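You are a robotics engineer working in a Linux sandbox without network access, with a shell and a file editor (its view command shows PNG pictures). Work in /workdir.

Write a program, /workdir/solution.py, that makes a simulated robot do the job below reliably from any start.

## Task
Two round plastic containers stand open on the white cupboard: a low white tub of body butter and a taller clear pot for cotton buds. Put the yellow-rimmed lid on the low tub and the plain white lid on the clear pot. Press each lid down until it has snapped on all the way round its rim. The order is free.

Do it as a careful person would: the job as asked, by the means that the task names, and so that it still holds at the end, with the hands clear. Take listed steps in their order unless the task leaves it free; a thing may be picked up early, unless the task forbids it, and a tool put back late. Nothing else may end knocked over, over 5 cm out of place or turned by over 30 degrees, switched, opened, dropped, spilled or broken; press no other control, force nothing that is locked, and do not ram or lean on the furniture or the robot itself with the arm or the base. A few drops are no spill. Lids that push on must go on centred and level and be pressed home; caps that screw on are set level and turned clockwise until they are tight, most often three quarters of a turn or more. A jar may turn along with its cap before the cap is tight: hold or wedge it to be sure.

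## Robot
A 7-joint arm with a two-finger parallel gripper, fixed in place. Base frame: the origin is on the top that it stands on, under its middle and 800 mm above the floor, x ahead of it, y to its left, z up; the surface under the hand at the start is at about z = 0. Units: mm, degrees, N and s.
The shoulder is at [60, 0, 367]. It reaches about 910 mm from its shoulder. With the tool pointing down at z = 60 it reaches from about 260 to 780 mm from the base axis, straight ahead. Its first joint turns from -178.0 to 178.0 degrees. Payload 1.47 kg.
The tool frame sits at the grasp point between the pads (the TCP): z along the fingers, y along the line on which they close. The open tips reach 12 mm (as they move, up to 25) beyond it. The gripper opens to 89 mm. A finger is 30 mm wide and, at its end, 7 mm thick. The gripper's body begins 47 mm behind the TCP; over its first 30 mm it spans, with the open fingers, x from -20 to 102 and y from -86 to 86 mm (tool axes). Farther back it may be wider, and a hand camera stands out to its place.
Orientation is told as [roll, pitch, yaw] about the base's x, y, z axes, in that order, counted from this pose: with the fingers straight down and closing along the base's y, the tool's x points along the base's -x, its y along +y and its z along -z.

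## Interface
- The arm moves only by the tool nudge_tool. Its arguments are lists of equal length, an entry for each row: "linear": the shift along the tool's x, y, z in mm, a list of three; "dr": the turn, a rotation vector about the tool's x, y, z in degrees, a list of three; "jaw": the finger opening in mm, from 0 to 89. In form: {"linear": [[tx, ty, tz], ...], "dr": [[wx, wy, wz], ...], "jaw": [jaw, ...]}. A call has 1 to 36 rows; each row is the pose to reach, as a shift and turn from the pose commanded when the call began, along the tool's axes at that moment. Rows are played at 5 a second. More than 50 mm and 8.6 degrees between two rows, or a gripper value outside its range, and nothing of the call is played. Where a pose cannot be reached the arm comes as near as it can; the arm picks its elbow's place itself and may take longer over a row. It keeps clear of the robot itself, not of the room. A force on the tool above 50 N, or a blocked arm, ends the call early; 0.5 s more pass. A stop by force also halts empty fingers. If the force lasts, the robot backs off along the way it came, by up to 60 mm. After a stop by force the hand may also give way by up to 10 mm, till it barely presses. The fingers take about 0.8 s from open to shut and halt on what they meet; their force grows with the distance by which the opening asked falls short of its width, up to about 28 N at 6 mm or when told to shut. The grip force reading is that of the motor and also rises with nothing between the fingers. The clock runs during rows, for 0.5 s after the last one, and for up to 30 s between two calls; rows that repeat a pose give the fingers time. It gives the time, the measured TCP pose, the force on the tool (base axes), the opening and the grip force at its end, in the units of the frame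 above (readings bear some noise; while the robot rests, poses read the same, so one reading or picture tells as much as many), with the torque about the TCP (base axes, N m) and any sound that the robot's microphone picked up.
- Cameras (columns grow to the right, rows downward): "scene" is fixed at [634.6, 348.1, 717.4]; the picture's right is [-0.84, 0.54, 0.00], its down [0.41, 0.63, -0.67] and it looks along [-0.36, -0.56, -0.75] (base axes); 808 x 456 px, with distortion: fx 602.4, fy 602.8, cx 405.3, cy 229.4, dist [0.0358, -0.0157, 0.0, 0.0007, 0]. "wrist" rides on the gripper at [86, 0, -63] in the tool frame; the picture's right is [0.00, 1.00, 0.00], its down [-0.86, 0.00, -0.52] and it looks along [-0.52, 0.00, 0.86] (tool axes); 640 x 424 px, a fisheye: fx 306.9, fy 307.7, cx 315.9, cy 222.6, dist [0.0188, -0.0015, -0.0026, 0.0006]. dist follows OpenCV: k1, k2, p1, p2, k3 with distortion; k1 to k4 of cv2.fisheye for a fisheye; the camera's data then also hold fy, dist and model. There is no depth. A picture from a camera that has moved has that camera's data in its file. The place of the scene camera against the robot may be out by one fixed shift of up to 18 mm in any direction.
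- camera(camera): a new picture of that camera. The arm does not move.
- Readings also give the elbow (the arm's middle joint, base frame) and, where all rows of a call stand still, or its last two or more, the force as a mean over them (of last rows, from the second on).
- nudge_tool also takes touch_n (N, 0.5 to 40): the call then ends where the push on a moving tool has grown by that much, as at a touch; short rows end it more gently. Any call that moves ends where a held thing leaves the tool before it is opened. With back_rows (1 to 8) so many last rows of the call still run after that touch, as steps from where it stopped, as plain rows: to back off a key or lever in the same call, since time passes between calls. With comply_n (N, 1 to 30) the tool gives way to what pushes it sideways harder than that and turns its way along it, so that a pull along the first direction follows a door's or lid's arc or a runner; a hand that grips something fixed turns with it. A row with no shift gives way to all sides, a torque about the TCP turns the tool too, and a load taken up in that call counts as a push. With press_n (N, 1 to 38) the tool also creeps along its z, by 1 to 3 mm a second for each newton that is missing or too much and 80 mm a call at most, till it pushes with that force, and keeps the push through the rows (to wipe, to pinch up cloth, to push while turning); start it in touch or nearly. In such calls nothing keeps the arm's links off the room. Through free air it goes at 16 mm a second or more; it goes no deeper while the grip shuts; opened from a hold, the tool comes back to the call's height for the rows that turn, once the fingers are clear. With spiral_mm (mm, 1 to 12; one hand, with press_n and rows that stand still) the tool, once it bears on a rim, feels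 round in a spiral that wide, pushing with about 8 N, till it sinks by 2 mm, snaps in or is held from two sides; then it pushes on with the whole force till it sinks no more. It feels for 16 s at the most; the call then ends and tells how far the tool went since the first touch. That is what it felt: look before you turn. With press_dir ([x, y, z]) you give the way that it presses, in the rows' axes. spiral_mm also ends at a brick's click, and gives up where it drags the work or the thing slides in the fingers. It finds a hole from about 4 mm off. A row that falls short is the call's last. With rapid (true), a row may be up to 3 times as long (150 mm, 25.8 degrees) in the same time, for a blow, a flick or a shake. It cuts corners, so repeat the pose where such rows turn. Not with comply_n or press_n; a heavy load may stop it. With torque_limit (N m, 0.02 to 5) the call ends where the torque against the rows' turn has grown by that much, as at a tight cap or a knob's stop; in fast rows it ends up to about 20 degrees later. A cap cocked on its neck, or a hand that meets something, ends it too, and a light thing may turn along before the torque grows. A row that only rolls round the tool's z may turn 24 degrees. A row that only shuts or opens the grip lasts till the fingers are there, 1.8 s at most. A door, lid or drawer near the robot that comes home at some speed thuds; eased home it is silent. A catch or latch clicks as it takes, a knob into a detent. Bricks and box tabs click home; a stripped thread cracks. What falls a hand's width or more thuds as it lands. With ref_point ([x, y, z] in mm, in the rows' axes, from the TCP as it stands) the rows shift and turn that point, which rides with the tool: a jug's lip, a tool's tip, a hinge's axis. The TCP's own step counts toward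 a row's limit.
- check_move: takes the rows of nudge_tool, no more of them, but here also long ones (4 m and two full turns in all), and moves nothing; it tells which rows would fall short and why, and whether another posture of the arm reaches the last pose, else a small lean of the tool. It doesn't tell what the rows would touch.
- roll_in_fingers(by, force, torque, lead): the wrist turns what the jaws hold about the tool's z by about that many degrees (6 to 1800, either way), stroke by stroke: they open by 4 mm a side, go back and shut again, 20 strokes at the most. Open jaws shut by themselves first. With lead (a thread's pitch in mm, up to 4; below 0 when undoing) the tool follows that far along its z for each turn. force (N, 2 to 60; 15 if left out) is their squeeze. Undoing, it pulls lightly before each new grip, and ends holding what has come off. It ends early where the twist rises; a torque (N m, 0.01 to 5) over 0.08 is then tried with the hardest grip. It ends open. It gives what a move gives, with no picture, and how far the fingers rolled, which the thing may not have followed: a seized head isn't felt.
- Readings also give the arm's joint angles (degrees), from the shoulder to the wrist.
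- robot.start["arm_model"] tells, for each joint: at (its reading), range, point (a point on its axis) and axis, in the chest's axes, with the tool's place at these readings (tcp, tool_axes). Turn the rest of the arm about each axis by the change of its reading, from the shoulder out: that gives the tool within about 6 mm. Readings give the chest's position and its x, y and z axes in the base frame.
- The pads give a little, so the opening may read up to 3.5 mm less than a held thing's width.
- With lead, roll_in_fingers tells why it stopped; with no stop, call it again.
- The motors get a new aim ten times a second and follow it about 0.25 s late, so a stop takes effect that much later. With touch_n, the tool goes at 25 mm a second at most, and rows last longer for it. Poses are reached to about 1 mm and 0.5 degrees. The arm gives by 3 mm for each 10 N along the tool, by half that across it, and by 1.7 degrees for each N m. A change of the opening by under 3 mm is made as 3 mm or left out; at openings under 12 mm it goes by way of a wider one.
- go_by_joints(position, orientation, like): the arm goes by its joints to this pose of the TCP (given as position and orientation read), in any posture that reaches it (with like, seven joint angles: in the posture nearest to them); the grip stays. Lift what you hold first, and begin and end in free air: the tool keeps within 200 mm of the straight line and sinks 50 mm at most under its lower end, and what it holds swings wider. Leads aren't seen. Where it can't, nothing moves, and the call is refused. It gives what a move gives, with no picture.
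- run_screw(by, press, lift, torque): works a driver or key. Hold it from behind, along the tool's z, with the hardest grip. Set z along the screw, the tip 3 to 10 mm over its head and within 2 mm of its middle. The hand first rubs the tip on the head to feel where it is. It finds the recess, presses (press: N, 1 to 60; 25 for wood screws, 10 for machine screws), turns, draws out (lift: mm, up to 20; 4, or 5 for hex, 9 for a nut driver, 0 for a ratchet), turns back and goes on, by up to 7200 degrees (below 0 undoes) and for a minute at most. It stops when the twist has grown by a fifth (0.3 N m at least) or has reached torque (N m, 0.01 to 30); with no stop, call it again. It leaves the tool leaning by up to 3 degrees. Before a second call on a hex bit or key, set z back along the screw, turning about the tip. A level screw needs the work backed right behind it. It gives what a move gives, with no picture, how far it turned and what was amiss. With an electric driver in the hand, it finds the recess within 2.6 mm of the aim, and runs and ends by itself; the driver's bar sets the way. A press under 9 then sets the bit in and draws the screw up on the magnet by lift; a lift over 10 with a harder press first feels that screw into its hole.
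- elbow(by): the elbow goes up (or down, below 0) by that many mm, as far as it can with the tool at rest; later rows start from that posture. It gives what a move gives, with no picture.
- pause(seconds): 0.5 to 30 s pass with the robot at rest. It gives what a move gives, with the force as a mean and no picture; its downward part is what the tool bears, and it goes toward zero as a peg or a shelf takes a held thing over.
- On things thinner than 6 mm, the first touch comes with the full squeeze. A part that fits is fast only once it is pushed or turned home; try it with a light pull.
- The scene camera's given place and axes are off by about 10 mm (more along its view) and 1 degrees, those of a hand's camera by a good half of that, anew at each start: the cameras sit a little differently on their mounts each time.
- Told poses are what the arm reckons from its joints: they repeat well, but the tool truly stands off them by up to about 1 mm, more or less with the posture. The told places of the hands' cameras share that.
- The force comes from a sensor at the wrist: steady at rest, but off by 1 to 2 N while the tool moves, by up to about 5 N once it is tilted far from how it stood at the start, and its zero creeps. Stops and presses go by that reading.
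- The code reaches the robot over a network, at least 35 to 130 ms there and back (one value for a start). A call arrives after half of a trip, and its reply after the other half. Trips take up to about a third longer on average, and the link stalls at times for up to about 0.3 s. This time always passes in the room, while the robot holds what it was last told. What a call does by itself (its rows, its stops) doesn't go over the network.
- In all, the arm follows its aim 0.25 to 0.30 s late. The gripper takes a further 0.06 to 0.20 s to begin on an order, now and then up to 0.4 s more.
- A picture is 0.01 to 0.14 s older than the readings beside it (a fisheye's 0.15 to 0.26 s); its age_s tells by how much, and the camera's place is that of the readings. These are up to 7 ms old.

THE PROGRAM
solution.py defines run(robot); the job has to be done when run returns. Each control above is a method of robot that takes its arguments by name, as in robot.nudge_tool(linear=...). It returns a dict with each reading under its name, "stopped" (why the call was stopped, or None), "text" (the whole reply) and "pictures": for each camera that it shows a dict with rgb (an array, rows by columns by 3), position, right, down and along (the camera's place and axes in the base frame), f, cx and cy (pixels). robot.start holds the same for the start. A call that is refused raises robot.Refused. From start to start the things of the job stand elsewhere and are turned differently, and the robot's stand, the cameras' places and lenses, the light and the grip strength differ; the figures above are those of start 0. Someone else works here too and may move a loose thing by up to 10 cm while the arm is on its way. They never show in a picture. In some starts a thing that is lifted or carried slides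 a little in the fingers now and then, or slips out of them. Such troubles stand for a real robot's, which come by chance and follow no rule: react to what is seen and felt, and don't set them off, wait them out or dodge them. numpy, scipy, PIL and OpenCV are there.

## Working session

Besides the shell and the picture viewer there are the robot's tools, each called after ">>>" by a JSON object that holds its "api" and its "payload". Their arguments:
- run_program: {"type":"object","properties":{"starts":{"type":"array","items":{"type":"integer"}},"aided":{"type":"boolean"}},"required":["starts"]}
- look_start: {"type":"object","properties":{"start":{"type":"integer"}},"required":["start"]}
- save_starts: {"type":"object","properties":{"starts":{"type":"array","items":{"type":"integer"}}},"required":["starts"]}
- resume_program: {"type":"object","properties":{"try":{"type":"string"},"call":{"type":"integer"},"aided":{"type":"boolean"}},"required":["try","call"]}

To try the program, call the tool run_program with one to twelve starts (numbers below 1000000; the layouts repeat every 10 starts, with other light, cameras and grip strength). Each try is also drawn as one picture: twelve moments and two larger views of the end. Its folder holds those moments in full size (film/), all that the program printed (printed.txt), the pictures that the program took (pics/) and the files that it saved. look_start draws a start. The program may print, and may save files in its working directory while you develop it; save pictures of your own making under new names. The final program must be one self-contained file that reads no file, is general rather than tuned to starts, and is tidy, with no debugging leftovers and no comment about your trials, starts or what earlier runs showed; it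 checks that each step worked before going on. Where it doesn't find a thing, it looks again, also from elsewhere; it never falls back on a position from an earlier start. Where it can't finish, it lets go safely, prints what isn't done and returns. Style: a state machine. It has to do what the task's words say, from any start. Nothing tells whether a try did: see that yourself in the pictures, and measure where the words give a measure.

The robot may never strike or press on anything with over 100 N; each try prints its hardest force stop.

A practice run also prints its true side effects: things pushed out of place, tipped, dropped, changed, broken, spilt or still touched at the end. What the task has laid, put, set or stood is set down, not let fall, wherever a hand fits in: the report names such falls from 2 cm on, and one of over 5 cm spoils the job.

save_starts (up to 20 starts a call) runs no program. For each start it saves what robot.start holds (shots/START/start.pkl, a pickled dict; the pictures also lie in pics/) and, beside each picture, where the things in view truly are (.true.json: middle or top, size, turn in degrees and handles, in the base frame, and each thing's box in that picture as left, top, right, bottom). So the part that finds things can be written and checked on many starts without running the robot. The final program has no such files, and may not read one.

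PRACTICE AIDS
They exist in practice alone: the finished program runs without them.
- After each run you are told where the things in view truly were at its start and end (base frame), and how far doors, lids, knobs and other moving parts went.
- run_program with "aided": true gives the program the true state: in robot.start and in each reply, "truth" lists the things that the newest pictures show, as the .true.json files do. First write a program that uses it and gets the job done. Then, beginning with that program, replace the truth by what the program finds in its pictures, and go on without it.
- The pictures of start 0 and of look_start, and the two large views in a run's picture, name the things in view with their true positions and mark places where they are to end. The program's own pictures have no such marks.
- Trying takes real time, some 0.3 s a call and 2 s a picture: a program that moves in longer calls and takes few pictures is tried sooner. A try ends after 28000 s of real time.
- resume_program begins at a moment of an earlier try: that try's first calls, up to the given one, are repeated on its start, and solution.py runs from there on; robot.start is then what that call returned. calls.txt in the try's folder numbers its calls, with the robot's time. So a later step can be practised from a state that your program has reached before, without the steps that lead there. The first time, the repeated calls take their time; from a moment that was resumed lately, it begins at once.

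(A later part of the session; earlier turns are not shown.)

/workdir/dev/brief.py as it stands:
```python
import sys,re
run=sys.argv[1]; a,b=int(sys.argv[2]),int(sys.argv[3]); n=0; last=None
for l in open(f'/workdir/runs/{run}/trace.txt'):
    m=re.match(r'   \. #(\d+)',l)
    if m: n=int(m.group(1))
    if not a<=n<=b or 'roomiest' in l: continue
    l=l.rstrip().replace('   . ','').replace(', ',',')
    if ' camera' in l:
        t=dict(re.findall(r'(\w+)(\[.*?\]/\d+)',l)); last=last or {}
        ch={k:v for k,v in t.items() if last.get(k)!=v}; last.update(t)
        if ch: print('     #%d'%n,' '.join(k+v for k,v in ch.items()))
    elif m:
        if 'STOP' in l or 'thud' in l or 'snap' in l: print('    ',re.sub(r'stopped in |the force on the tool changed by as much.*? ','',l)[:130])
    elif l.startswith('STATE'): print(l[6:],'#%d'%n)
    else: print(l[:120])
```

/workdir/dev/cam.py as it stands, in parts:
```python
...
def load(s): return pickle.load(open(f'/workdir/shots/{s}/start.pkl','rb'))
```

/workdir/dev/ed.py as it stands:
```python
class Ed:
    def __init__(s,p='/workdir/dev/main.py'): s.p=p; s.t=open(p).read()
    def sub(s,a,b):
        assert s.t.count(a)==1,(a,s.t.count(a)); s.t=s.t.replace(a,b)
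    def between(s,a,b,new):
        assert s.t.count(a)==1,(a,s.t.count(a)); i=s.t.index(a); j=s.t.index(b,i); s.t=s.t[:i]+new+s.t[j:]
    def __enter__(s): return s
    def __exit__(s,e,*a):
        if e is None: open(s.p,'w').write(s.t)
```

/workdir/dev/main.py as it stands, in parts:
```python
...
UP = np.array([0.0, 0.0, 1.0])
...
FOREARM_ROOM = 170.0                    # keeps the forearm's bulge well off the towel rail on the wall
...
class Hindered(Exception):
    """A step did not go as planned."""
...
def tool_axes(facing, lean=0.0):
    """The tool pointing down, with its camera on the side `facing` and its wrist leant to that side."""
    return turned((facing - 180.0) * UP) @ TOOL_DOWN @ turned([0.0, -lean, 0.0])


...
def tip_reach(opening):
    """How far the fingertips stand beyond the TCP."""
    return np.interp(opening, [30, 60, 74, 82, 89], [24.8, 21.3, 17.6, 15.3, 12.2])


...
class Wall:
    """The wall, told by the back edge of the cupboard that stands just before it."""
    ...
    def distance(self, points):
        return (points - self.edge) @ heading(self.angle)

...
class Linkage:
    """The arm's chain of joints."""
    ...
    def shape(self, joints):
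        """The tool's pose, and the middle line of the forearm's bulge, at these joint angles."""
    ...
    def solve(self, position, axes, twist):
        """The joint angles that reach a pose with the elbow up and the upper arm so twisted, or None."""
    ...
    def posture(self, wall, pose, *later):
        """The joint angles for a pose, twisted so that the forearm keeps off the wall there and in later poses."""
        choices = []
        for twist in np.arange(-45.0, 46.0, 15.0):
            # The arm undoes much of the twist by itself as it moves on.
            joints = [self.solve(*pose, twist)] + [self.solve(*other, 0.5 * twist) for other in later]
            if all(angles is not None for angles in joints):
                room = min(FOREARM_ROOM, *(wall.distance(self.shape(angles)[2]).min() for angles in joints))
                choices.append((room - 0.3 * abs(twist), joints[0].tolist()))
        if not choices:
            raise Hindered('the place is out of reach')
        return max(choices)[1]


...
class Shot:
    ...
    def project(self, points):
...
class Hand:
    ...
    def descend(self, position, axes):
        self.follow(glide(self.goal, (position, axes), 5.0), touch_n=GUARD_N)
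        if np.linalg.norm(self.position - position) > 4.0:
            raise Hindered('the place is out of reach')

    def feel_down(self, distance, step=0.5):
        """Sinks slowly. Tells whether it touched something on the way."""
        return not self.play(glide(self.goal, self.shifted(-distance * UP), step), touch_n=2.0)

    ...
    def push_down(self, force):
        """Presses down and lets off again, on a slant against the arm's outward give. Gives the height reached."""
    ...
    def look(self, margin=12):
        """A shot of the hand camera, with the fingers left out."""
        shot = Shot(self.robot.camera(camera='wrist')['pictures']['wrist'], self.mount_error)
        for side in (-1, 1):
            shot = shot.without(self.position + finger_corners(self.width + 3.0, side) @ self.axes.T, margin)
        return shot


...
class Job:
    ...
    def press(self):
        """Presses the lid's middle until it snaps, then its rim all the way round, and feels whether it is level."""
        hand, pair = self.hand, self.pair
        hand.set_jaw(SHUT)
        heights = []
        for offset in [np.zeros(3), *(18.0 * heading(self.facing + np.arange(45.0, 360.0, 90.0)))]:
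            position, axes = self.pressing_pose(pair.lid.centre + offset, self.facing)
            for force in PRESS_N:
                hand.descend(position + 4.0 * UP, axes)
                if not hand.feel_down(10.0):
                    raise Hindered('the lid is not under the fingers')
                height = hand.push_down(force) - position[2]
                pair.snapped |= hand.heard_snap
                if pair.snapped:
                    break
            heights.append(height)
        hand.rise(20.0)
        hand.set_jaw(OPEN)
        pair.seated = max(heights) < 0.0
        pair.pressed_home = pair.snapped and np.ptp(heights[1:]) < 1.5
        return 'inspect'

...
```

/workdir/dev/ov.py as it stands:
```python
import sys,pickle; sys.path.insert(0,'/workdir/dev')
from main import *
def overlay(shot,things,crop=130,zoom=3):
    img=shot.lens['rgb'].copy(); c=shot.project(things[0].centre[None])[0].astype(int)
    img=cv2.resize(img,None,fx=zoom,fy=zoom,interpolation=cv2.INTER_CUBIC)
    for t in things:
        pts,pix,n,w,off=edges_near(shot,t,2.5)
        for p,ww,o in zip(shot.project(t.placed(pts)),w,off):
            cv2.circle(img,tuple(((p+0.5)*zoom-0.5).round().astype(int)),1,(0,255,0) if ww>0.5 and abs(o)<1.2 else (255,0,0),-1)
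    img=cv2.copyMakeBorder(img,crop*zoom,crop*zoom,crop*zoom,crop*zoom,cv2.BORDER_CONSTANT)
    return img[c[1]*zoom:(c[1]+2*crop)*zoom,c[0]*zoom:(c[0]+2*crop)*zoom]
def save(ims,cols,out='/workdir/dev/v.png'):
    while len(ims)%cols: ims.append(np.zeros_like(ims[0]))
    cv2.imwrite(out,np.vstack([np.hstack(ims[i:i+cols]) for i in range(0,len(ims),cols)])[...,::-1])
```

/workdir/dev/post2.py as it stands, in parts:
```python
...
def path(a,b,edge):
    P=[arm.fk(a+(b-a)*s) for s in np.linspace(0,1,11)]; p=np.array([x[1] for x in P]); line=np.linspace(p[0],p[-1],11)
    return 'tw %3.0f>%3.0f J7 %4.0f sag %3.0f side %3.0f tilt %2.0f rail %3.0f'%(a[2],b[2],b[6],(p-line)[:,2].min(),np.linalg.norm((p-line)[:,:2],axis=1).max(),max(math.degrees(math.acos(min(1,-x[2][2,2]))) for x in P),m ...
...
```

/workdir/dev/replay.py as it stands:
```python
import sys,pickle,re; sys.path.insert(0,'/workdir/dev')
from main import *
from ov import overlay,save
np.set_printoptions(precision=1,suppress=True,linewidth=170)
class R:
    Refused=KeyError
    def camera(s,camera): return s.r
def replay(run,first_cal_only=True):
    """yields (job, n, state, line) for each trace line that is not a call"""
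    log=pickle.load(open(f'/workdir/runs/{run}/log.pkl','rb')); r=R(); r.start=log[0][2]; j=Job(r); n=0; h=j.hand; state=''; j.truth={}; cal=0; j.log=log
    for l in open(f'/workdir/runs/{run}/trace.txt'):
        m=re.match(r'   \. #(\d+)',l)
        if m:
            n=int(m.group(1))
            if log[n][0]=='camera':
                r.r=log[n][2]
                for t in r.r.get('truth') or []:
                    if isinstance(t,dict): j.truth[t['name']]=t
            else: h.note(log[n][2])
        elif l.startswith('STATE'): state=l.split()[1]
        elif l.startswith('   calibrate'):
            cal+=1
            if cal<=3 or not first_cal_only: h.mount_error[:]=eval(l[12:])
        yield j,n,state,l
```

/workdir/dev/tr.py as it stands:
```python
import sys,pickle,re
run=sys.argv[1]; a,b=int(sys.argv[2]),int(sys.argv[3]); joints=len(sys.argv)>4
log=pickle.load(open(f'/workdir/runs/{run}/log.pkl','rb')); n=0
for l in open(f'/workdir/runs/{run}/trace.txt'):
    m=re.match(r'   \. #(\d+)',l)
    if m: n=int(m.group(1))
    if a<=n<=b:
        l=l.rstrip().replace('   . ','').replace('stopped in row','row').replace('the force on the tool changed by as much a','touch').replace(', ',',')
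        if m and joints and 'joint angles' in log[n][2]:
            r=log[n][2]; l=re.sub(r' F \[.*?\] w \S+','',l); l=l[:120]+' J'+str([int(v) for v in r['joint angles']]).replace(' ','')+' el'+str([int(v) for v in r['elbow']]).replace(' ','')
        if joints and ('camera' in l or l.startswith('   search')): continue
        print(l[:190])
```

```bash
cd /workdir; python dev/tr.py 018_start6 12 20 j | cut -c1-220; python - <<'E'
import sys,pickle; sys.path.insert(0,'/workdir/dev')
from main import *
np.set_printoptions(precision=0,suppress=True,linewidth=170)
for run in ('019_start26','018_start6','019_start25'):
    log=pickle.load(open(f'/workdir/runs/{run}/log.pkl','rb'))
    L=Linkage(log[0][2]); print(run,log[13][1])
    print([t for t in log[0][2]['truth'] if isinstance(t,dict) and t.get('name') not in ('cotton bud',)][:12])
E
```

```text
   calibrate [-2.53,1.31,-9.98,0.39,-0.49,-0.05]
   calibrate [-2.25,0.07,-9.35,0.31,-0.54,-0.05]
STATE pick
   roomiest 93 wall 90.0 room 74 things 55
#13 swing_to  t23 [449.8,-101.2,170.0] [-0.3,0.0,-87.0]   tw-42 rail86 J[27,4,-41,142,5,34,-111] el[133,-2,656]
#14 travel    t24 [450.1,-100.0,170.2] [0.3,-0.2,-87.0]   tw-41 rail85 J[27,4,-41,142,5,33,-110] el[131,-2,656]
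   locate yellow-rimmed lid [ 450.  -100.9    0. ] sup 0.99
#16 descend   t30 [449.8,-100.8,41.1] [0.3,0.2,-87.0]   tw-20 rail61 J[10,29,-19,139,37,16,-135] el[244,17,599]
   locate yellow-rimmed lid [ 450.3 -101.9    0. ] sup 0.90
   calibrate [-2.73,-1.63,-9.32,0.09,-0.46,-0.03]
   locate yellow-rimmed lid [ 449.9 -100.5    0. ] sup 0.91
#18 descend   t33 [449.4,-100.2,20.1] [-0.3,-0.1,-87.1]   tw-16 rail57 J[8,32,-16,137,39,14,-136] el[262,15,586]
#19 set_jaw   t34 [449.4,-100.2,20.2] [-0.3,-0.1,-87.1]   tw-16 rail57 J[8,32,-16,137,39,14,-136] el[260,15,586]
#20 rise      t35 [449.3,-100.2,32.6] [-0.3,-0.1,-87.1]   tw-19 rail60 J[10,30,-18,138,37,15,-134] el[252,18,594]
STATE aim
   roomiest 93 wall 90.0 room 277 things 28
019_start26 {'position': [449.86098551907395, -99.50949600061462, 170.0], 'orientation': [0.0, 0.0, -84.00000000000003], 'like': [0.8033855976624309, 3.473447869340493, -15.0, 142.38766783043684, 1.5927071662463008, 34.258870538468436, -111.48975049398194]}
[{'name': 'body butter jar', 'centre': [619.0, 102.0, 25.0], 'size': [64.0, 64.0, 49.0], 'yaw': -78.0, 'tilt': 0, 'foot_top_z': [0.0, 49.0]}, {'name': 'cotton bud pot', 'centre': [644.0, 2.0, 46.0], 'size': [71.0, 71.0, 91.0], 'yaw': 122.0, 'tilt': 0, 'foot_top_z': [0.0, 91.0]}, {'name': 'cotton bud pot cap', 'centre': [450.0, 50.0, 6.0], 'size': [74.0, 74.0, 12.0], 'yaw': -180.0, 'tilt': 0, 'foot_top_z': [0.0, 12.0]}, {'name': 'lid', 'centre': [450.0, -100.0, 5.0], 'size': [72.0, 72.0, 10.0], 'yaw': -180.0, 'tilt': 0, 'foot_top_z': [0.0, 10.0]}, {'name': 'oil warmer switch', 'centre': [924.0, 2.0, -10.0], 'handles': [[924.0, 3.0, -7.0]], 'moves': 'turns', 'axis': [1.0, 0.0, 0.0], 'pivot': [924.0, 2.0, -11.0], 'now': -12.0, 'shut_open': [-12.0, 12.0]}, {'name': 'hair oil bottle cap', 'centre': [900.0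, 250.0, 52.0], 'size': [26.0, 26.0, 17.0], 'yaw': -180.0, 'tilt': 0, 'foot_top_z': [43.0, 60.0]}]
018_start6 {'position': [449.7570588008926, -100.70855104374675, 170.0], 'orientation': [0.0, 0.0, -87.00000000000001], 'like': [30.910670316257224, 4.902557669152538, -45.0, 142.2540897608308, 6.123600617201044, 34.427700858462444, -112.04451070445872]}
[{'name': 'body butter jar', 'centre': [619.0, 102.0, 25.0], 'size': [64.0, 64.0, 49.0], 'yaw': -78.0, 'tilt': 0, 'foot_top_z': [0.0, 49.0]}, {'name': 'cotton bud pot', 'centre': [644.0, 2.0, 46.0], 'size': [71.0, 71.0, 91.0], 'yaw': 122.0, 'tilt': 0, 'foot_top_z': [0.0, 91.0]}, {'name': 'cotton bud pot cap', 'centre': [450.0, 50.0, 6.0], 'size': [74.0, 74.0, 12.0], 'yaw': 180.0, 'tilt': 0, 'foot_top_z': [0.0, 12.0]}, {'name': 'lid', 'centre': [450.0, -100.0, 5.0], 'size': [72.0, 72.0, 10.0], 'yaw': 180.0, 'tilt': 0, 'foot_top_z': [0.0, 10.0]}]
019_start25 {'position': [424.7275697499354, 211.24583731555336, 170.0], 'orientation': [0.0, 0.0, -45.5], 'like': [45.22246071014834, 6.644523952333963, -15.0, 138.4459155700472, 2.977298152364467, 35.17360632677842, -106.61365718937685]}
[{'name': 'body butter jar', 'centre': [552.0, 318.0, 25.0], 'size': [64.0, 64.0, 49.0], 'yaw': 97.0, 'tilt': 0, 'foot_top_z': [0.0, 49.0]}, {'name': 'cotton bud pot', 'centre': [362.0, 447.0, 46.0], 'size': [71.0, 71.0, 91.0], 'yaw': 31.0, 'tilt': 0, 'foot_top_z': [0.0, 91.0]}, {'name': 'cotton bud pot cap', 'centre': [318.0, 318.0, 6.0], 'size': [74.0, 74.0, 12.0], 'yaw': -135.0, 'tilt': 0, 'foot_top_z': [0.0, 12.0]}, {'name': 'lid', 'centre': [424.0, 212.0, 5.0], 'size': [72.0, 72.0, 10.0], 'yaw': -135.0, 'tilt': 0, 'foot_top_z': [0.0, 10.0]}]
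```

```bash
cd /workdir; python - <<'E'
import sys,pickle; sys.path.insert(0,'/workdir/dev')
from main import *
np.set_printoptions(precision=0,suppress=True,linewidth=170)
log=pickle.load(open(f'/workdir/runs/019_start26/log.pkl','rb'))
L=Linkage(log[0][2]); W=Wall(90.5,np.array([450,-235.,0]))
for tw in np.arange(-60.,46,15):
    row=[]
    for z,k in ((170,1),(19.5,0.5),(19.5,0.35)):
        q=L.solve(np.array([450,-100,z]),tool_axes(96),tw*k)
        if q is None: row.append('None'); continue
        b=L.shape(q)[2]; bb=np.linspace(*b,4)
        row.append('room %.0f rail %.0f z %s'%(W.distance(b).min(),(np.hypot(W.distance(bb)-55,bb[:,2]-524)-53).min(),b[:,2]))
    print(tw,row)
E
```

```text
-60.0 ['room 156 rail 97 z [638. 636.]', 'room 207 rail 104 z [566. 528.]', 'room 176 rail 73 z [566. 529.]']
-45.0 ['room 143 rail 88 z [636. 634.]', 'room 181 rail 78 z [566. 529.]', 'room 159 rail 55 z [565. 528.]']
-30.0 ['room 136 rail 82 z [634. 632.]', 'room 156 rail 53 z [564. 527.]', 'room 141 rail 36 z [563. 526.]']
-15.0 ['room 131 rail 78 z [632. 631.]', 'room 130 rail 25 z [562. 525.]', 'room 122 rail 15 z [561. 524.]']
0.0 ['room 126 rail 75 z [631. 630.]', 'room 100 rail -8 z [558. 521.]', 'room 100 rail -8 z [558. 521.]']
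15.0 ['room 122 rail 72 z [630. 629.]', 'room 68 rail -38 z [550. 516.]', 'room 77 rail -31 z [553. 518.]']
30.0 ['room 117 rail 68 z [628. 628.]', 'room 42 rail -44 z [540. 508.]', 'room 56 rail -49 z [547. 513.]']
45.0 ['room 110 rail 62 z [625. 626.]', 'room 20 rail -29 z [528. 499.]', 'room 39 rail -43 z [539. 508.]']
```

```bash
cd /workdir; python dev/brief.py 019_start29 0 140 | cut -c1-150 | head -70; ls runs/019_start29/pics | head -60 | tr '\n' ' '
```

```text
orient #0
survey #0
     #3 jar[548,-118,25]/0 pot[507,31,46]/0 cap[400,0,6]/0 lid[400,-150,5]/0
   calibrate [2.27,5.23,0.89,0.21,0.09,0.05]
   search yellow-rimmed lid [ 398.6 -150.     0. ] sup 0.99
   search white lid [398.7   0.2   0. ] sup 0.90
   search low tub [ 546.8 -118.1    0. ] sup 0.80
   search clear pot [506.2  30.6   0. ] sup 0.88
   calibrate [1.49,3.94,0.97,0.07,0.18,0.07]
pick #12
   locate yellow-rimmed lid [ 398.6 -150.1    0. ] sup 1.00
   locate yellow-rimmed lid [ 398.6 -151.1    0. ] sup 0.86
   calibrate [1.39,2.21,1.18,-0.15,0.2,0.07]
   locate yellow-rimmed lid [ 398.6 -149.6    0. ] sup 0.91
INJECT offside
aim #25
     #28 lid[452,-64,5]/180
Hindered in step aim: the lid has left the fingers
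recover #28
survey #30
   search yellow-rimmed lid None sup 0.00
   search white lid [398.6   0.5   0. ] sup 0.90
   search low tub [ 546.4 -117.4    0. ] sup 0.79
   search clear pot [505.6  31.1   0. ] sup 0.89
   search yellow-rimmed lid None sup 0.00
   search white lid [398.6   0.5   0. ] sup 0.90
   search low tub [ 546.6 -117.5    0. ] sup 0.80
   search clear pot [505.7  31.1   0. ] sup 0.89
give_up #51
survey #53
   search yellow-rimmed lid None sup 0.00
   search white lid [398.7   0.5   0. ] sup 0.90
   search low tub [ 546.6 -117.5    0. ] sup 0.80
   search clear pot [505.7  31.1   0. ] sup 0.89
pick #65
   locate white lid [398.3   0.2   0. ] sup 0.87
   locate white lid [398.8  -0.1   0. ] sup 0.90
     #71 descend   t102 [398.5,0.4,21.2] [0.1,-0.1,-124.0] F [0.3,-0.7,2.3] w 88.9 STOP row 7: a  tw-0 rail98
Hindered in step pick: stopped in row 7: the force on the tool changed by as much as was asked; the commanded pose now l
recover #71
survey #73
   search yellow-rimmed lid None sup 0.00
   search white lid [398.7   0.5   0. ] sup 0.90
   search low tub [ 546.6 -117.5    0. ] sup 0.78
   search clear pot [505.8  31.2   0. ] sup 0.90
pick #86
   locate white lid [398.5   0.4   0. ] sup 0.87
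   locate white lid [398.6  -0.1   0. ] sup 0.89
INJECT offside
aim #99
     #102 lid[451,-61,5]/180 cap[341,104,6]/180
Hindered in step aim: the lid has left the fingers
recover #102
survey #104
   search yellow-rimmed lid None sup 0.00
   search white lid [341.9  99.3   0. ] sup 0.57
   search low tub [ 546.6 -117.5    0. ] sup 0.78
   search clear pot [505.8  31.1   0. ] sup 0.90
pick #116
   locate white lid [340.7 102.2   0. ] sup 0.48
survey #119
   search yellow-rimmed lid None sup 0.00
   search white lid [339.2 104.6  -2.1] sup 0.78
   search low tub [ 546.6 -117.5    0. ] sup 0.80
   search clear pot [505.9  31.1   0. ] sup 0.89
pick #131
   locate white lid [339.8 104.4  -2.1] sup 0.65
   locate white lid [339.4 101.8  -2.1] sup 0.64
aim #139
000_scene.json 000_scene.png 000_wrist.json 000_wrist.png 003_wrist.json 003_wrist.png 007_wrist.json 007_wrist.png 011_wrist.json 011_wrist.png 014_wrist.json 014_wrist.png 018_wrist.json 018_wrist.png 021_wrist.json 021_wrist.png 035_wrist.json 035_wrist.png 041_wrist.json 041_wrist.png 044_wrist.json 044_wrist.png 048_wrist.json 048_wrist.png 051_wrist.json 051_wrist.png 055_wrist.json 055_wrist.png 058_wrist.json 058_wrist.png 062_wrist.json 062_wrist.png 068_wrist.json 068_wrist.png 072_wrist.json 072_wrist.png 075_wrist.json 075_wrist.png 079_wrist.json 079_wrist.png 083_wrist.json 083_wrist.png 086_wrist.json 086_wrist.png 094_wrist.json 094_wrist.png 098_wrist.json 098_wrist.png 101_wrist.json 101_wrist.png 105_wrist.json 105_wrist.png 108_wrist.json 108_wrist.png 111_wrist.json 111_wrist.png 124_wrist.json 124_wrist.png 129_wrist.json 129_wrist.png 
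```

```bash
cd /workdir/dev; python - <<'E'
from replay import *
ims=[]
for j,n,state,l in replay('019_start29'):
    if ' camera' in l and n in (3,9,15,68,107,110,113,116,119,134,136):
        s=j.hand.look()
        for nm in ('lid','cotton bud pot cap'):
            t=j.truth[nm]; c=s.project(np.array([t['centre']],float))[0].astype(int)
            if not(0<c[0]<640 and 0<c[1]<424): continue
            d=np.linalg.norm(s.origin-t['centre']); h=int(307*55/d)
            img=cv2.copyMakeBorder(s.lens['rgb'],200,200,200,200,cv2.BORDER_CONSTANT)[c[1]+200-h:c[1]+200+h,c[0]+200-h:c[0]+200+h]
            img=cv2.resize(img,(260,260),interpolation=cv2.INTER_CUBIC)
            cv2.putText(img,f"{n} {nm[-3:]} {t['tilt']}",(4,14),0,0.5,(255,0,0),1)
            ims.append(img)
print(len(ims)); save(ims,6)
E
```

```text
20
```

View /workdir/dev/v.png

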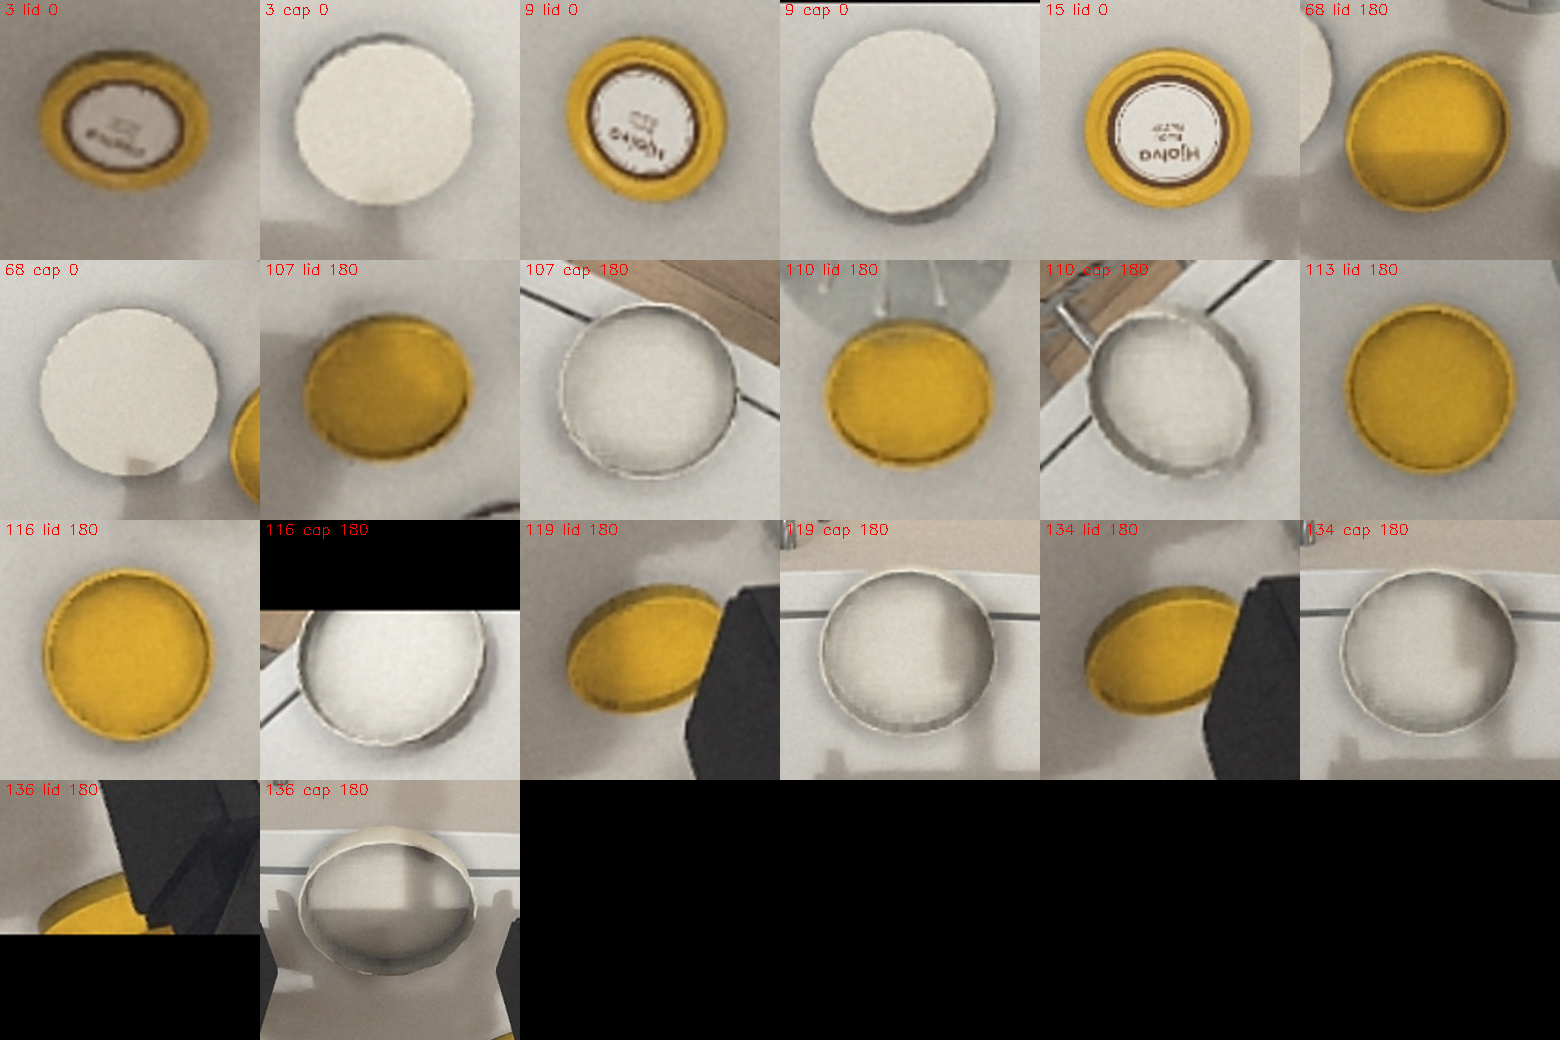

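```bash
cd /workdir/dev; cp main.py main_v2.py; python - <<'E'
from ed import Ed
with Ed() as e:
    e.sub("""            joints = [self.solve(*pose, twist)] + [self.solve(*other, 0.5 * twist) for other in later]
            if all(angles is not None for angles in joints):
                room = min(FOREARM_ROOM, *(wall.distance(self.shape(angles)[2]).min() for angles in joints))
                choices.append((room - 0.3 * abs(twist), joints[0].tolist()))
        if not choices:
            raise Hindered('the place is out of reach')
        return max(choices)[1]
""","""            joints = [self.solve(*pose, twist)] + [self.solve(*other, 0.4 * twist) for other in later]
            if all(angles is not None for angles in joints):
                lack = [max(0.0, FOREARM_ROOM - wall.distance(self.shape(angles)[2]).min()) for angles in joints]
                choices.append((np.linalg.norm(lack) + 0.3 * abs(twist), joints[0].tolist()))
        if not choices:
            raise Hindered('the place is out of reach')
        return min(choices)[1]
""")
    e.sub("""                hand.descend(position + 4.0 * UP, axes)
                if not hand.feel_down(10.0):
                    raise Hindered('the lid is not under the fingers')
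                height = hand.push_down(force) - position[2]
                pair.snapped |= hand.heard_snap
""","""                hand.descend(position + 2.5 * UP, axes)
                height = hand.push_down(force) - position[2]
                if height < -8.0:
                    raise Hindered('the lid is not under the fingers')
                pair.snapped |= hand.heard_snap
""")
E
cat main.py shim.py > ../solution.py; python - <<'E'
import sys; sys.path.insert(0,'/workdir/dev')
import main
print(main.tip_reach(0)+10+44.8, main.tip_reach(0)+12+83)
E
```

```text
79.6 119.8
```

```bash
cd /workdir/dev; sed -i 's/hand.descend(position + 2.5 \* UP, axes)/hand.descend(position + UP, axes)/' main.py; cat main.py shim.py > ../solution.py
```

```text
(no output)
```

>>> {"api": "run_program", "payload": {"starts": [1000,1001,1002,1003,1004,1005,1006,1007,1008,1009]}}

```text
start 1000: the program ran to its end; ended at 223 s after 135 calls; force stops 0; side effects: none; picture: runs/020_start1000/film.png
truly, at the start (base frame, mm): body butter jar middle [288.0, -161.0, 25.0], turned 89.0 degrees; cotton bud pot middle [579.0, -121.0, 46.0], turned -78.0 degrees; cotton bud pot cap middle [400.0, 0.0, 6.0], turned 180.0 degrees; cotton bud middle [574.0, -99.0, 40.0], turned -168.0 degrees; cotton bud middle [562.0, -106.0, 40.0], turned -132.0 degrees; cotton bud middle [588.0, -100.0, 40.0], turned 156.0 degrees; cotton bud middle [556.0, -119.0, 40.0], turned -96.0 degrees; cotton bud middle [599.0, -110.0, 40.0], turned 120.0 degrees; cotton bud middle [559.0, -133.0, 40.0], turned -60.0 degrees; cotton bud middle [602.0, -124.0, 40.0], turned 84.0 degrees; cotton bud middle [570.0, -142.0, 40.0], turned -24.0 degrees; cotton bud middle [596.0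, -136.0, 40.0], turned 48.0 degrees; cotton bud middle [584.0, -144.0, 40.0], turned 12.0 degrees; lid middle [400.0, -150.0, 5.0], turned 180.0 degrees
truly, at the end (base frame, mm): body butter jar middle [287.0, -164.0, 25.0], turned 89.0 degrees; cotton bud pot middle [577.0, -127.0, 46.0], turned -80.0 degrees; cotton bud pot cap middle [577.0, -127.0, 88.0], turned -180.0 degrees; cotton bud middle [587.0, -106.0, 40.0], turned 154.0 degrees; cotton bud middle [573.0, -104.0, 40.0], turned -170.0 degrees; lid middle [287.0, -164.0, 48.0], turned -140.0 degrees; oil warmer switch middle [874.0, -48.0, -10.0], turned to -12.0 degrees (shut -12.0, open 12.0); oil warmer plug middle [900.0, -288.0, 65.0], turned 180.0 degrees; oil warmer middle [910.0, -104.0, -30.0], turned 180.0 degrees; oil warmer cord middle [903.0, -250.0, -25.0]; warming cup middle [897.0, 86.0, -20.0], turned 60.0 degrees
truly, parts that move: left cupboard door turns from 0 (shut) to 108 (open) degrees: 0 at the start, 0 to 0 on the way, 0 at the end; oil warmer switch turns from -12 (shut) to 12 (open) degrees: -12 at the start, -12 to -12 on the way, -12 at the end
orie surv pick aim seat rele insp pres insp surv pick aim seat aim seat rele insp pres insp | rail 15 | t 223.2
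Done: the yellow-rimmed lid snapped on the low tub.
Done: the white lid snapped on the clear pot.

start 1001: the program ran to its end; ended at 255 s after 159 calls; force stops 0; side effects: none; picture: runs/020_start1001/film.png
truly, at the start (base frame, mm): body butter jar middle [643.0, -125.0, 25.0], turned -161.0 degrees; cotton bud pot middle [554.0, -22.0, 46.0], turned -167.0 degrees; cotton bud middle [542.0, -3.0, 40.0], turned -149.0 degrees; cotton bud middle [533.0, -13.0, 40.0], turned -113.0 degrees; cotton bud middle [556.0, 1.0, 40.0], turned 175.0 degrees; cotton bud middle [532.0, -27.0, 40.0], turned -77.0 degrees; cotton bud middle [569.0, -5.0, 40.0], turned 139.0 degrees; cotton bud middle [539.0, -39.0, 40.0], turned -41.0 degrees; cotton bud middle [576.0, -17.0, 40.0], turned 103.0 degrees; cotton bud middle [552.0, -45.0, 40.0], turned -5.0 degrees; cotton bud pot cap middle [450.0, 0.0, 6.0], turned 180.0 degrees; cotton bud middle [575.0, -31.0, 40.0], turned 67.0 degrees; cotton bud middle [566.0, -42.0, 40.0], turned 31.0 degrees; lid middle [450.0, -150.0, 5.0], turned 180.0 degrees
truly, at the end (base frame, mm): body butter jar middle [643.0, -133.0, 25.0], turned -159.0 degrees; cotton bud pot middle [554.0, -26.0, 46.0], turned -171.0 degrees; cotton bud pot cap middle [554.0, -26.0, 88.0], turned -120.0 degrees; cotton bud middle [557.0, -4.0, 40.0], turned 171.0 degrees; cotton bud middle [570.0, -11.0, 40.0], turned 135.0 degrees; cotton bud middle [537.0, -42.0, 39.0], turned -45.0 degrees; cotton bud middle [576.0, -24.0, 39.0], turned 99.0 degrees; cotton bud middle [574.0, -36.0, 40.0], turned 63.0 degrees; cotton bud middle [566.0, -46.0, 39.0], turned 27.0 degrees; lid middle [643.0, -133.0, 48.0], turned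 -179.0 degrees; oil warmer switch middle [924.0, -48.0, -10.0], turned to -12.0 degrees (shut -12.0, open 12.0); warming cup middle [947.0, 86.0, -20.0], turned 60.0 degrees
truly, parts that move: oil warmer switch turns from -12 (shut) to 12 (open) degrees: -12 at the start, -12 to -12 on the way, -12 at the end; left cupboard door turns from 0 (shut) to 108 (open) degrees: 0 at the start, 0 to 0 on the way, 0 at the end
orie surv pick aim seat aim surv aim seat rele insp pres insp surv pick aim seat aim seat rele insp pres insp | rail 76 | t 254.5
Done: the yellow-rimmed lid snapped on the low tub.
Done: the white lid snapped on the clear pot.

start 1002: the program ran to its end; ended at 209 s after 134 calls; force stops 0; side effects: none; picture: runs/020_start1002/film.png
truly, at the start (base frame, mm): body butter jar middle [525.0, -106.0, 25.0], turned -108.0 degrees; cotton bud pot middle [545.0, -7.0, 46.0], turned -81.0 degrees; cotton bud middle [525.0, -18.0, 40.0], turned -63.0 degrees; cotton bud middle [522.0, -4.0, 40.0], turned -99.0 degrees; cotton bud middle [535.0, -28.0, 40.0], turned -27.0 degrees; cotton bud middle [529.0, 9.0, 40.0], turned -135.0 degrees; cotton bud middle [549.0, -30.0, 40.0], turned 9.0 degrees; cotton bud middle [541.0, 15.0, 40.0], turned -171.0 degrees; cotton bud middle [561.0, -23.0, 40.0], turned 45.0 degrees; cotton bud middle [555.0, 13.0, 40.0], turned 153.0 degrees; cotton bud middle [568.0, -11.0, 40.0], turned 81.0 degrees; cotton bud middle [565.0, 3.0, 40.0], turned 117.0 degrees; cotton bud pot cap middle [400.0, 0.0, 6.0], turned 180.0 degrees; lid middle [400.0, -150.0, 5.0], turned 180.0 degrees
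truly, at the end (base frame, mm): body butter jar middle [524.0, -108.0, 25.0], turned -107.0 degrees; cotton bud pot middle [544.0, -12.0, 46.0], turned -84.0 degrees; cotton bud pot cap middle [544.0, -12.0, 88.0], turned -175.0 degrees; cotton bud middle [566.0, -17.0, 40.0], turned 78.0 degrees; cotton bud middle [565.0, -4.0, 40.0], turned 114.0 degrees; cotton bud middle [556.0, 8.0, 40.0], turned 150.0 degrees; cotton bud middle [560.0, -29.0, 39.0], turned 42.0 degrees; cotton bud middle [548.0, -35.0, 39.0], turned 6.0 degrees; cotton bud middle [540.0, 10.0, 39.0], turned -174.0 degrees; cotton bud middle [533.0, -32.0, 40.0], turned -30.0 degrees; cotton bud middle [529.0, 4.0, 40.0], turned -138.0 degrees; cotton bud middle [522.0, -7.0, 40.0], turned -102.0 degrees; cotton bud middle [523.0, -21.0, 40.0], turned -66.0 degrees; lid middle [524.0, -108.0, 48.0], turned 144.0 degrees; oil warmer switch middle [874.0, -48.0, -10.0], turned to -12.0 degrees (shut -12.0, open 12.0); warming cup middle [897.0, 86.0, -20.0], turned 60.0 degrees
truly, parts that move: oil warmer switch turns from -12 (shut) to 12 (open) degrees: -12 at the start, -12 to -12 on the way, -12 at the end; left cupboard door turns from 0 (shut) to 108 (open) degrees: 0 at the start, 0 to 0 on the way, 0 at the end
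orie surv pick aim seat rele insp pres insp surv pick aim seat aim seat rele insp pres insp | rail 43 | t 209.3
Done: the yellow-rimmed lid snapped on the low tub.
Done: the white lid snapped on the clear pot.

start 1003: the program ran to its end; ended at 201 s after 124 calls; force stops 0; side effects: none; picture: runs/020_start1003/film.png
truly, at the start (base frame, mm): body butter jar middle [361.0, -88.0, 25.0], turned -107.0 degrees; cotton bud pot middle [602.0, -115.0, 46.0], turned 93.0 degrees; cotton bud middle [581.0, -124.0, 40.0], turned -69.0 degrees; cotton bud middle [580.0, -109.0, 40.0], turned -105.0 degrees; lid middle [450.0, -150.0, 5.0], turned 180.0 degrees; cotton bud middle [590.0, -134.0, 40.0], turned -33.0 degrees; cotton bud middle [588.0, -98.0, 40.0], turned -141.0 degrees; cotton bud middle [603.0, -138.0, 40.0], turned 3.0 degrees; cotton bud middle [601.0, -92.0, 40.0], turned -177.0 degrees; cotton bud middle [616.0, -133.0, 40.0], turned 39.0 degrees; cotton bud middle [614.0, -96.0, 40.0], turned 147.0 degrees; cotton bud middle [624.0, -121.0, 40.0], turned 75.0 degrees; cotton bud middle [623.0, -107.0, 40.0], turned 111.0 degrees; cotton bud pot cap middle [450.0, 0.0, 6.0], turned 180.0 degrees
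truly, at the end (base frame, mm): body butter jar middle [363.0, -92.0, 25.0], turned -106.0 degrees; cotton bud pot middle [602.0, -119.0, 46.0], turned 92.0 degrees; cotton bud pot cap middle [602.0, -119.0, 88.0], turned 180.0 degrees; cotton bud middle [601.0, -96.0, 40.0], turned -178.0 degrees; cotton bud middle [615.0, -100.0, 40.0], turned 146.0 degrees; cotton bud middle [624.0, -111.0, 40.0], turned 110.0 degrees; lid middle [363.0, -92.0, 48.0], turned -99.0 degrees; oil warmer switch middle [924.0, -48.0, -10.0], turned to -12.0 degrees (shut -12.0, open 12.0); oil warmer plug middle [950.0, -288.0, 65.0], turned 180.0 degrees; oil warmer middle [960.0, -104.0, -30.0], turned 180.0 degrees; oil warmer cord middle [953.0, -250.0, -25.0]; warming cup middle [947.0, 86.0, -20.0], turned 60.0 degrees
truly, parts that move: left cupboard door turns from 0 (shut) to 108 (open) degrees: 0 at the start, 0 to 0 on the way, 0 at the end; oil warmer switch turns from -12 (shut) to 12 (open) degrees: -12 at the start, -12 to -12 on the way, -12 at the end
orie surv pick aim seat rele insp pres insp surv pick aim seat rele insp pres insp | rail 50 | t 200.5
Done: the yellow-rimmed lid snapped on the low tub.
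Done: the white lid snapped on the clear pot.

start 1004: the program ran to its end; ended at 202 s after 124 calls; force stops 0; side effects: none; picture: runs/020_start1004/film.png
truly, at the start (base frame, mm): body butter jar middle [583.0, -44.0, 25.0], turned 146.0 degrees; cotton bud pot middle [345.0, -5.0, 46.0], turned 50.0 degrees; cotton bud middle [343.0, -28.0, 40.0], turned -4.0 degrees; cotton bud middle [357.0, -24.0, 40.0], turned 32.0 degrees; cotton bud middle [330.0, -22.0, 40.0], turned -40.0 degrees; cotton bud middle [366.0, -14.0, 40.0], turned 68.0 degrees; lid middle [450.0, -150.0, 5.0], turned -180.0 degrees; cotton bud middle [323.0, -10.0, 40.0], turned -76.0 degrees; cotton bud middle [367.0, 0.0, 40.0], turned 104.0 degrees; cotton bud middle [324.0, 4.0, 40.0], turned -112.0 degrees; cotton bud middle [360.0, 12.0, 40.0], turned 140.0 degrees; cotton bud middle [333.0, 14.0, 40.0], turned -148.0 degrees; cotton bud middle [347.0, 18.0, 40.0], turned 176.0 degrees; cotton bud pot cap middle [450.0, 0.0, 6.0], turned -180.0 degrees
truly, at the end (base frame, mm): body butter jar middle [583.0, -47.0, 25.0], turned 146.0 degrees; cotton bud pot middle [344.0, -8.0, 46.0], turned 51.0 degrees; cotton bud pot cap middle [344.0, -8.0, 88.0], turned -125.0 degrees; cotton bud middle [333.0, 12.0, 40.0], turned -147.0 degrees; cotton bud middle [346.0, 15.0, 40.0], turned 177.0 degrees; cotton bud middle [359.0, 10.0, 40.0], turned 141.0 degrees; cotton bud middle [366.0, -2.0, 40.0], turned 105.0 degrees; lid middle [583.0, -47.0, 48.0], turned -175.0 degrees
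truly, parts that move: oil warmer switch turns from -12 (shut) to 12 (open) degrees: -12 at the start, -12 to -12 on the way, -12 at the end; left cupboard door turns from 0 (shut) to 108 (open) degrees: 0 at the start, 0 to 0 on the way, 0 at the end
orie surv pick aim seat rele insp pres insp surv pick aim seat rele insp pres insp | rail 61 | t 201.9
Done: the yellow-rimmed lid snapped on the low tub.
Done: the white lid snapped on the clear pot.

start 1005: the program ran to its end; ended at 210 s after 125 calls; force stops 0; side effects: none; picture: runs/020_start1005/film.png
truly, at the start (base frame, mm): body butter jar middle [552.0, 317.0, 25.0], turned 97.0 degrees; cotton bud pot middle [362.0, 447.0, 46.0], turned 31.0 degrees; lid middle [424.0, 212.0, 5.0], turned -135.0 degrees; cotton bud pot cap middle [318.0, 318.0, 6.0], turned -135.0 degrees; cotton bud middle [367.0, 425.0, 40.0], turned 13.0 degrees; cotton bud middle [353.0, 426.0, 40.0], turned -23.0 degrees; cotton bud middle [379.0, 432.0, 40.0], turned 49.0 degrees; cotton bud middle [343.0, 435.0, 40.0], turned -59.0 degrees; cotton bud middle [385.0, 445.0, 40.0], turned 85.0 degrees; cotton bud middle [339.0, 449.0, 40.0], turned -95.0 degrees; cotton bud middle [382.0, 459.0, 40.0], turned 121.0 degrees; cotton bud middle [345.0, 462.0, 40.0], turned -131.0 degrees; cotton bud middle [371.0, 468.0, 40.0], turned 157.0 degrees; cotton bud middle [357.0, 469.0, 40.0], turned -167.0 degrees
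truly, at the end (base frame, mm): body butter jar middle [556.0, 316.0, 25.0], turned 98.0 degrees; cotton bud pot middle [365.0, 445.0, 46.0], turned 33.0 degrees; cotton bud pot cap middle [365.0, 445.0, 88.0], turned -125.0 degrees; cotton bud middle [383.0, 431.0, 40.0], turned 51.0 degrees; cotton bud middle [388.0, 445.0, 40.0], turned 87.0 degrees; cotton bud middle [357.0, 424.0, 40.0], turned -21.0 degrees; cotton bud middle [346.0, 433.0, 40.0], turned -57.0 degrees; cotton bud middle [373.0, 467.0, 40.0], turned 159.0 degrees; cotton bud middle [342.0, 447.0, 40.0], turned -93.0 degrees; cotton bud middle [359.0, 467.0, 40.0], turned -165.0 degrees; cotton bud middle [347.0, 459.0, 40.0], turned -129.0 degrees; lid middle [556.0, 316.0, 48.0], turned -142.0 degrees; hair oil bottle cap middle [495.0, 778.0, 52.0], turned -135.0 degrees; hair oil bottle middle [495.0, 778.0, 4.0], turned -135.0 degrees; oil warmer switch middle [687.0, 619.0, -10.0], turned to -12.0 degrees (shut -12.0, open 12.0); warming cup middle [609.0, 731.0, -20.0], turned 105.0 degrees
truly, parts that move: oil warmer switch turns from -12 (shut) to 12 (open) degrees: -12 at the start, -12 to -12 on the way, -12 at the end; left cupboard door turns from 0 (shut) to 108 (open) degrees: 0 at the start, 0 to 0 on the way, 0 at the end
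orie surv pick aim seat rele insp pres insp surv pick aim seat rele insp pres insp | rail 59 | t 209.8
Done: the yellow-rimmed lid snapped on the low tub.
Done: the white lid snapped on the clear pot.

start 1006: the program ran to its end; ended at 20 s after 20 calls; force stops 0; side effects: none; picture: runs/020_start1006/film.png
truly, at the start (base frame, mm): body butter jar middle [619.0, 102.0, 25.0], turned -78.0 degrees; cotton bud pot middle [644.0, 2.0, 46.0], turned 122.0 degrees; lid middle [450.0, -100.0, 5.0], turned 180.0 degrees; cotton bud pot cap middle [450.0, 50.0, 6.0], turned 180.0 degrees
truly, at the end (base frame, mm): body butter jar middle [619.0, 102.0, 25.0], turned -78.0 degrees; cotton bud pot middle [644.0, 2.0, 46.0], turned 122.0 degrees; lid middle [450.0, -100.0, 5.0], turned 180.0 degrees; cotton bud pot cap middle [450.0, 50.0, 6.0], turned 180.0 degrees; cotton bud middle [622.0, -4.0, 40.0], turned -76.0 degrees; cotton bud middle [629.0, -16.0, 40.0], turned -40.0 degrees; cotton bud middle [623.0, 10.0, 40.0], turned -112.0 degrees; cotton bud middle [642.0, -21.0, 40.0], turned -4.0 degrees; cotton bud middle [632.0, 21.0, 40.0], turned -148.0 degrees
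orie surv reco surv reco surv reco surv reco surv reco surv reco give | rail 120 | t 20.2
Hindered in step recover: stopped in row 4: the arm was blocked (hand on something outside); the commanded pose is now t
The arm could not get clear: stopped in row 13: the arm was blocked; the commanded pose is now the measured one
Not done: the yellow-rimmed lid snapped on the low tub.
Not done: the white lid snapped on the clear pot.

start 1007: the program ran to its end; ended at 197 s after 125 calls; force stops 0; side effects: none; picture: runs/020_start1007/film.png
truly, at the start (base frame, mm): body butter jar middle [585.0, -226.0, 25.0], turned -44.0 degrees; cotton bud pot middle [612.0, 69.0, 46.0], turned 24.0 degrees; cotton bud middle [597.0, 86.0, 40.0], turned -138.0 degrees; cotton bud middle [610.0, 92.0, 40.0], turned -174.0 degrees; cotton bud middle [590.0, 74.0, 40.0], turned -102.0 degrees; cotton bud middle [624.0, 89.0, 40.0], turned 150.0 degrees; cotton bud middle [591.0, 59.0, 40.0], turned -66.0 degrees; cotton bud middle [633.0, 78.0, 40.0], turned 114.0 degrees; cotton bud middle [601.0, 49.0, 40.0], turned -30.0 degrees; cotton bud middle [634.0, 64.0, 40.0], turned 78.0 degrees; cotton bud middle [614.0, 46.0, 40.0], turned 6.0 degrees; cotton bud middle [627.0, 52.0, 40.0], turned 42.0 degrees
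truly, at the end (base frame, mm): body butter jar middle [585.0, -230.0, 25.0], turned -44.0 degrees; cotton bud pot middle [613.0, 66.0, 46.0], turned 23.0 degrees; cotton bud pot cap middle [613.0, 66.0, 88.0], turned -180.0 degrees; cotton bud middle [592.0, 57.0, 40.0], turned -67.0 degrees; cotton bud middle [591.0, 71.0, 40.0], turned -103.0 degrees; cotton bud middle [598.0, 82.0, 40.0], turned -138.0 degrees; cotton bud middle [615.0, 43.0, 40.0], turned 5.0 degrees; cotton bud middle [611.0, 88.0, 40.0], turned -175.0 degrees; cotton bud middle [629.0, 49.0, 40.0], turned 42.0 degrees; cotton bud middle [625.0, 85.0, 40.0], turned 149.0 degrees; cotton bud middle [636.0, 61.0, 40.0], turned 77.0 degrees; cotton bud middle [634.0, 74.0, 40.0], turned 113.0 degrees; lid middle [585.0, -230.0, 48.0], turned -180.0 degrees; hair oil bottle cap middle [900.0, 200.0, 52.0], turned 180.0 degrees; hair oil bottle middle [900.0, 200.0, 4.0], turned 180.0 degrees; warming cup middle [947.0, 86.0, -20.0], turned 60.0 degrees
truly, parts that move: oil warmer switch turns from -12 (shut) to 12 (open) degrees: -12 at the start, -12 to -12 on the way, -12 at the end; left cupboard door turns from 0 (shut) to 108 (open) degrees: 0 at the start, 0 to 0 on the way, 0 at the end
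orie surv pick aim seat rele insp pres insp surv pick aim seat rele insp pres insp | rail 68 | t 197.0
Done: the yellow-rimmed lid snapped on the low tub.
Done: the white lid snapped on the clear pot.

start 1008: the program ran to its end; ended at 224 s after 137 calls; force stops 0; side effects: none; picture: runs/020_start1008/film.png
truly, at the start (base frame, mm): body butter jar middle [579.0, -166.0, 25.0], turned 102.0 degrees; cotton bud pot middle [496.0, 62.0, 46.0], turned -95.0 degrees; cotton bud middle [481.0, 44.0, 40.0], turned -41.0 degrees; cotton bud middle [474.0, 57.0, 40.0], turned -77.0 degrees; cotton bud middle [494.0, 39.0, 40.0], turned -5.0 degrees; cotton bud middle [475.0, 71.0, 40.0], turned -113.0 degrees; cotton bud middle [508.0, 42.0, 40.0], turned 31.0 degrees; cotton bud middle [484.0, 81.0, 40.0], turned -149.0 degrees; cotton bud middle [517.0, 53.0, 40.0], turned 67.0 degrees; cotton bud middle [498.0, 85.0, 40.0], turned 175.0 degrees; cotton bud middle [518.0, 67.0, 40.0], turned 103.0 degrees; cotton bud middle [511.0, 79.0, 40.0], turned 139.0 degrees; cotton bud pot cap middle [400.0, 0.0, 6.0], turned 180.0 degrees; lid middle [400.0, -150.0, 5.0], turned 180.0 degrees
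truly, at the end (base frame, mm): body butter jar middle [579.0, -170.0, 25.0], turned 102.0 degrees; cotton bud pot middle [497.0, 59.0, 46.0], turned -95.0 degrees; cotton bud pot cap middle [497.0, 59.0, 88.0], turned -164.0 degrees; cotton bud middle [476.0, 68.0, 40.0], turned -113.0 degrees; cotton bud middle [486.0, 78.0, 40.0], turned -149.0 degrees; cotton bud middle [475.0, 53.0, 40.0], turned -77.0 degrees; cotton bud middle [499.0, 81.0, 40.0], turned 175.0 degrees; cotton bud middle [512.0, 76.0, 40.0], turned 139.0 degrees; cotton bud middle [496.0, 36.0, 40.0], turned -5.0 degrees; cotton bud middle [518.0, 50.0, 40.0], turned 67.0 degrees; lid middle [579.0, -170.0, 48.0], turned -175.0 degrees; hair oil bottle middle [850.0, 200.0, 4.0], turned 180.0 degrees; oil warmer switch middle [874.0, -48.0, -10.0], turned to -12.0 degrees (shut -12.0, open 12.0); warming cup middle [897.0, 86.0, -20.0], turned 60.0 degrees
truly, parts that move: oil warmer switch turns from -12 (shut) to 12 (open) degrees: -12 at the start, -12 to -12 on the way, -12 at the end; left cupboard door turns from 0 (shut) to 108 (open) degrees: 0 at the start, 0 to 0 on the way, 0 at the end
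orie surv pick aim seat rele insp pres insp surv pick aim seat aim seat rele insp pres insp | rail 41 | t 223.5
Done: the yellow-rimmed lid snapped on the low tub.
Done: the white lid snapped on the clear pot.

start 1009: the program ran to its end; ended at 241 s after 149 calls; force stops 0; side effects: none; picture: runs/020_start1009/film.png
truly, at the start (base frame, mm): body butter jar middle [548.0, -118.0, 25.0], turned 174.0 degrees; cotton bud pot middle [507.0, 31.0, 46.0], turned 85.0 degrees; cotton bud middle [486.0, 40.0, 40.0], turned -113.0 degrees; cotton bud middle [485.0, 26.0, 40.0], turned -77.0 degrees; cotton bud middle [495.0, 50.0, 40.0], turned -149.0 degrees; cotton bud middle [492.0, 14.0, 40.0], turned -41.0 degrees; cotton bud middle [509.0, 54.0, 40.0], turned 175.0 degrees; cotton bud middle [505.0, 8.0, 40.0], turned -5.0 degrees; cotton bud middle [522.0, 48.0, 40.0], turned 139.0 degrees; cotton bud middle [519.0, 11.0, 40.0], turned 31.0 degrees; cotton bud middle [529.0, 36.0, 40.0], turned 103.0 degrees; cotton bud middle [528.0, 22.0, 40.0], turned 67.0 degrees; cotton bud pot cap middle [400.0, 0.0, 6.0], turned 180.0 degrees; lid middle [400.0, -150.0, 5.0], turned 180.0 degrees
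truly, at the end (base frame, mm): body butter jar middle [547.0, -122.0, 25.0], turned 173.0 degrees; cotton bud pot middle [508.0, 28.0, 46.0], turned 83.0 degrees; cotton bud pot cap middle [508.0, 28.0, 88.0], turned -155.0 degrees; cotton bud middle [497.0, 48.0, 40.0], turned -151.0 degrees; cotton bud middle [519.0, 8.0, 40.0], turned 29.0 degrees; cotton bud middle [510.0, 51.0, 40.0], turned 173.0 degrees; cotton bud middle [529.0, 19.0, 40.0], turned 65.0 degrees; cotton bud middle [530.0, 33.0, 40.0], turned 101.0 degrees; lid middle [547.0, -122.0, 48.0], turned 170.0 degrees; oil warmer switch middle [874.0, -48.0, -10.0], turned to -12.0 degrees (shut -12.0, open 12.0); hair oil bottle middle [850.0, 200.0, 4.0], turned 180.0 degrees; warming cup middle [897.0, 86.0, -20.0], turned 60.0 degrees
truly, parts that move: oil warmer switch turns from -12 (shut) to 12 (open) degrees: -12 at the start, -12 to -12 on the way, -12 at the end; left cupboard door turns from 0 (shut) to 108 (open) degrees: 0 at the start, 0 to 0 on the way, 0 at the end
orie surv pick aim seat rele insp pres insp surv pick aim reco surv pick aim seat rele insp pres insp | rail 40 | t 240.5
Hindered in step aim: stopped in row 4: the held thing left the tool; the commanded pose is now the measured one
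Done: the yellow-rimmed lid snapped on the low tub.
Done: the white lid snapped on the clear pot.
```

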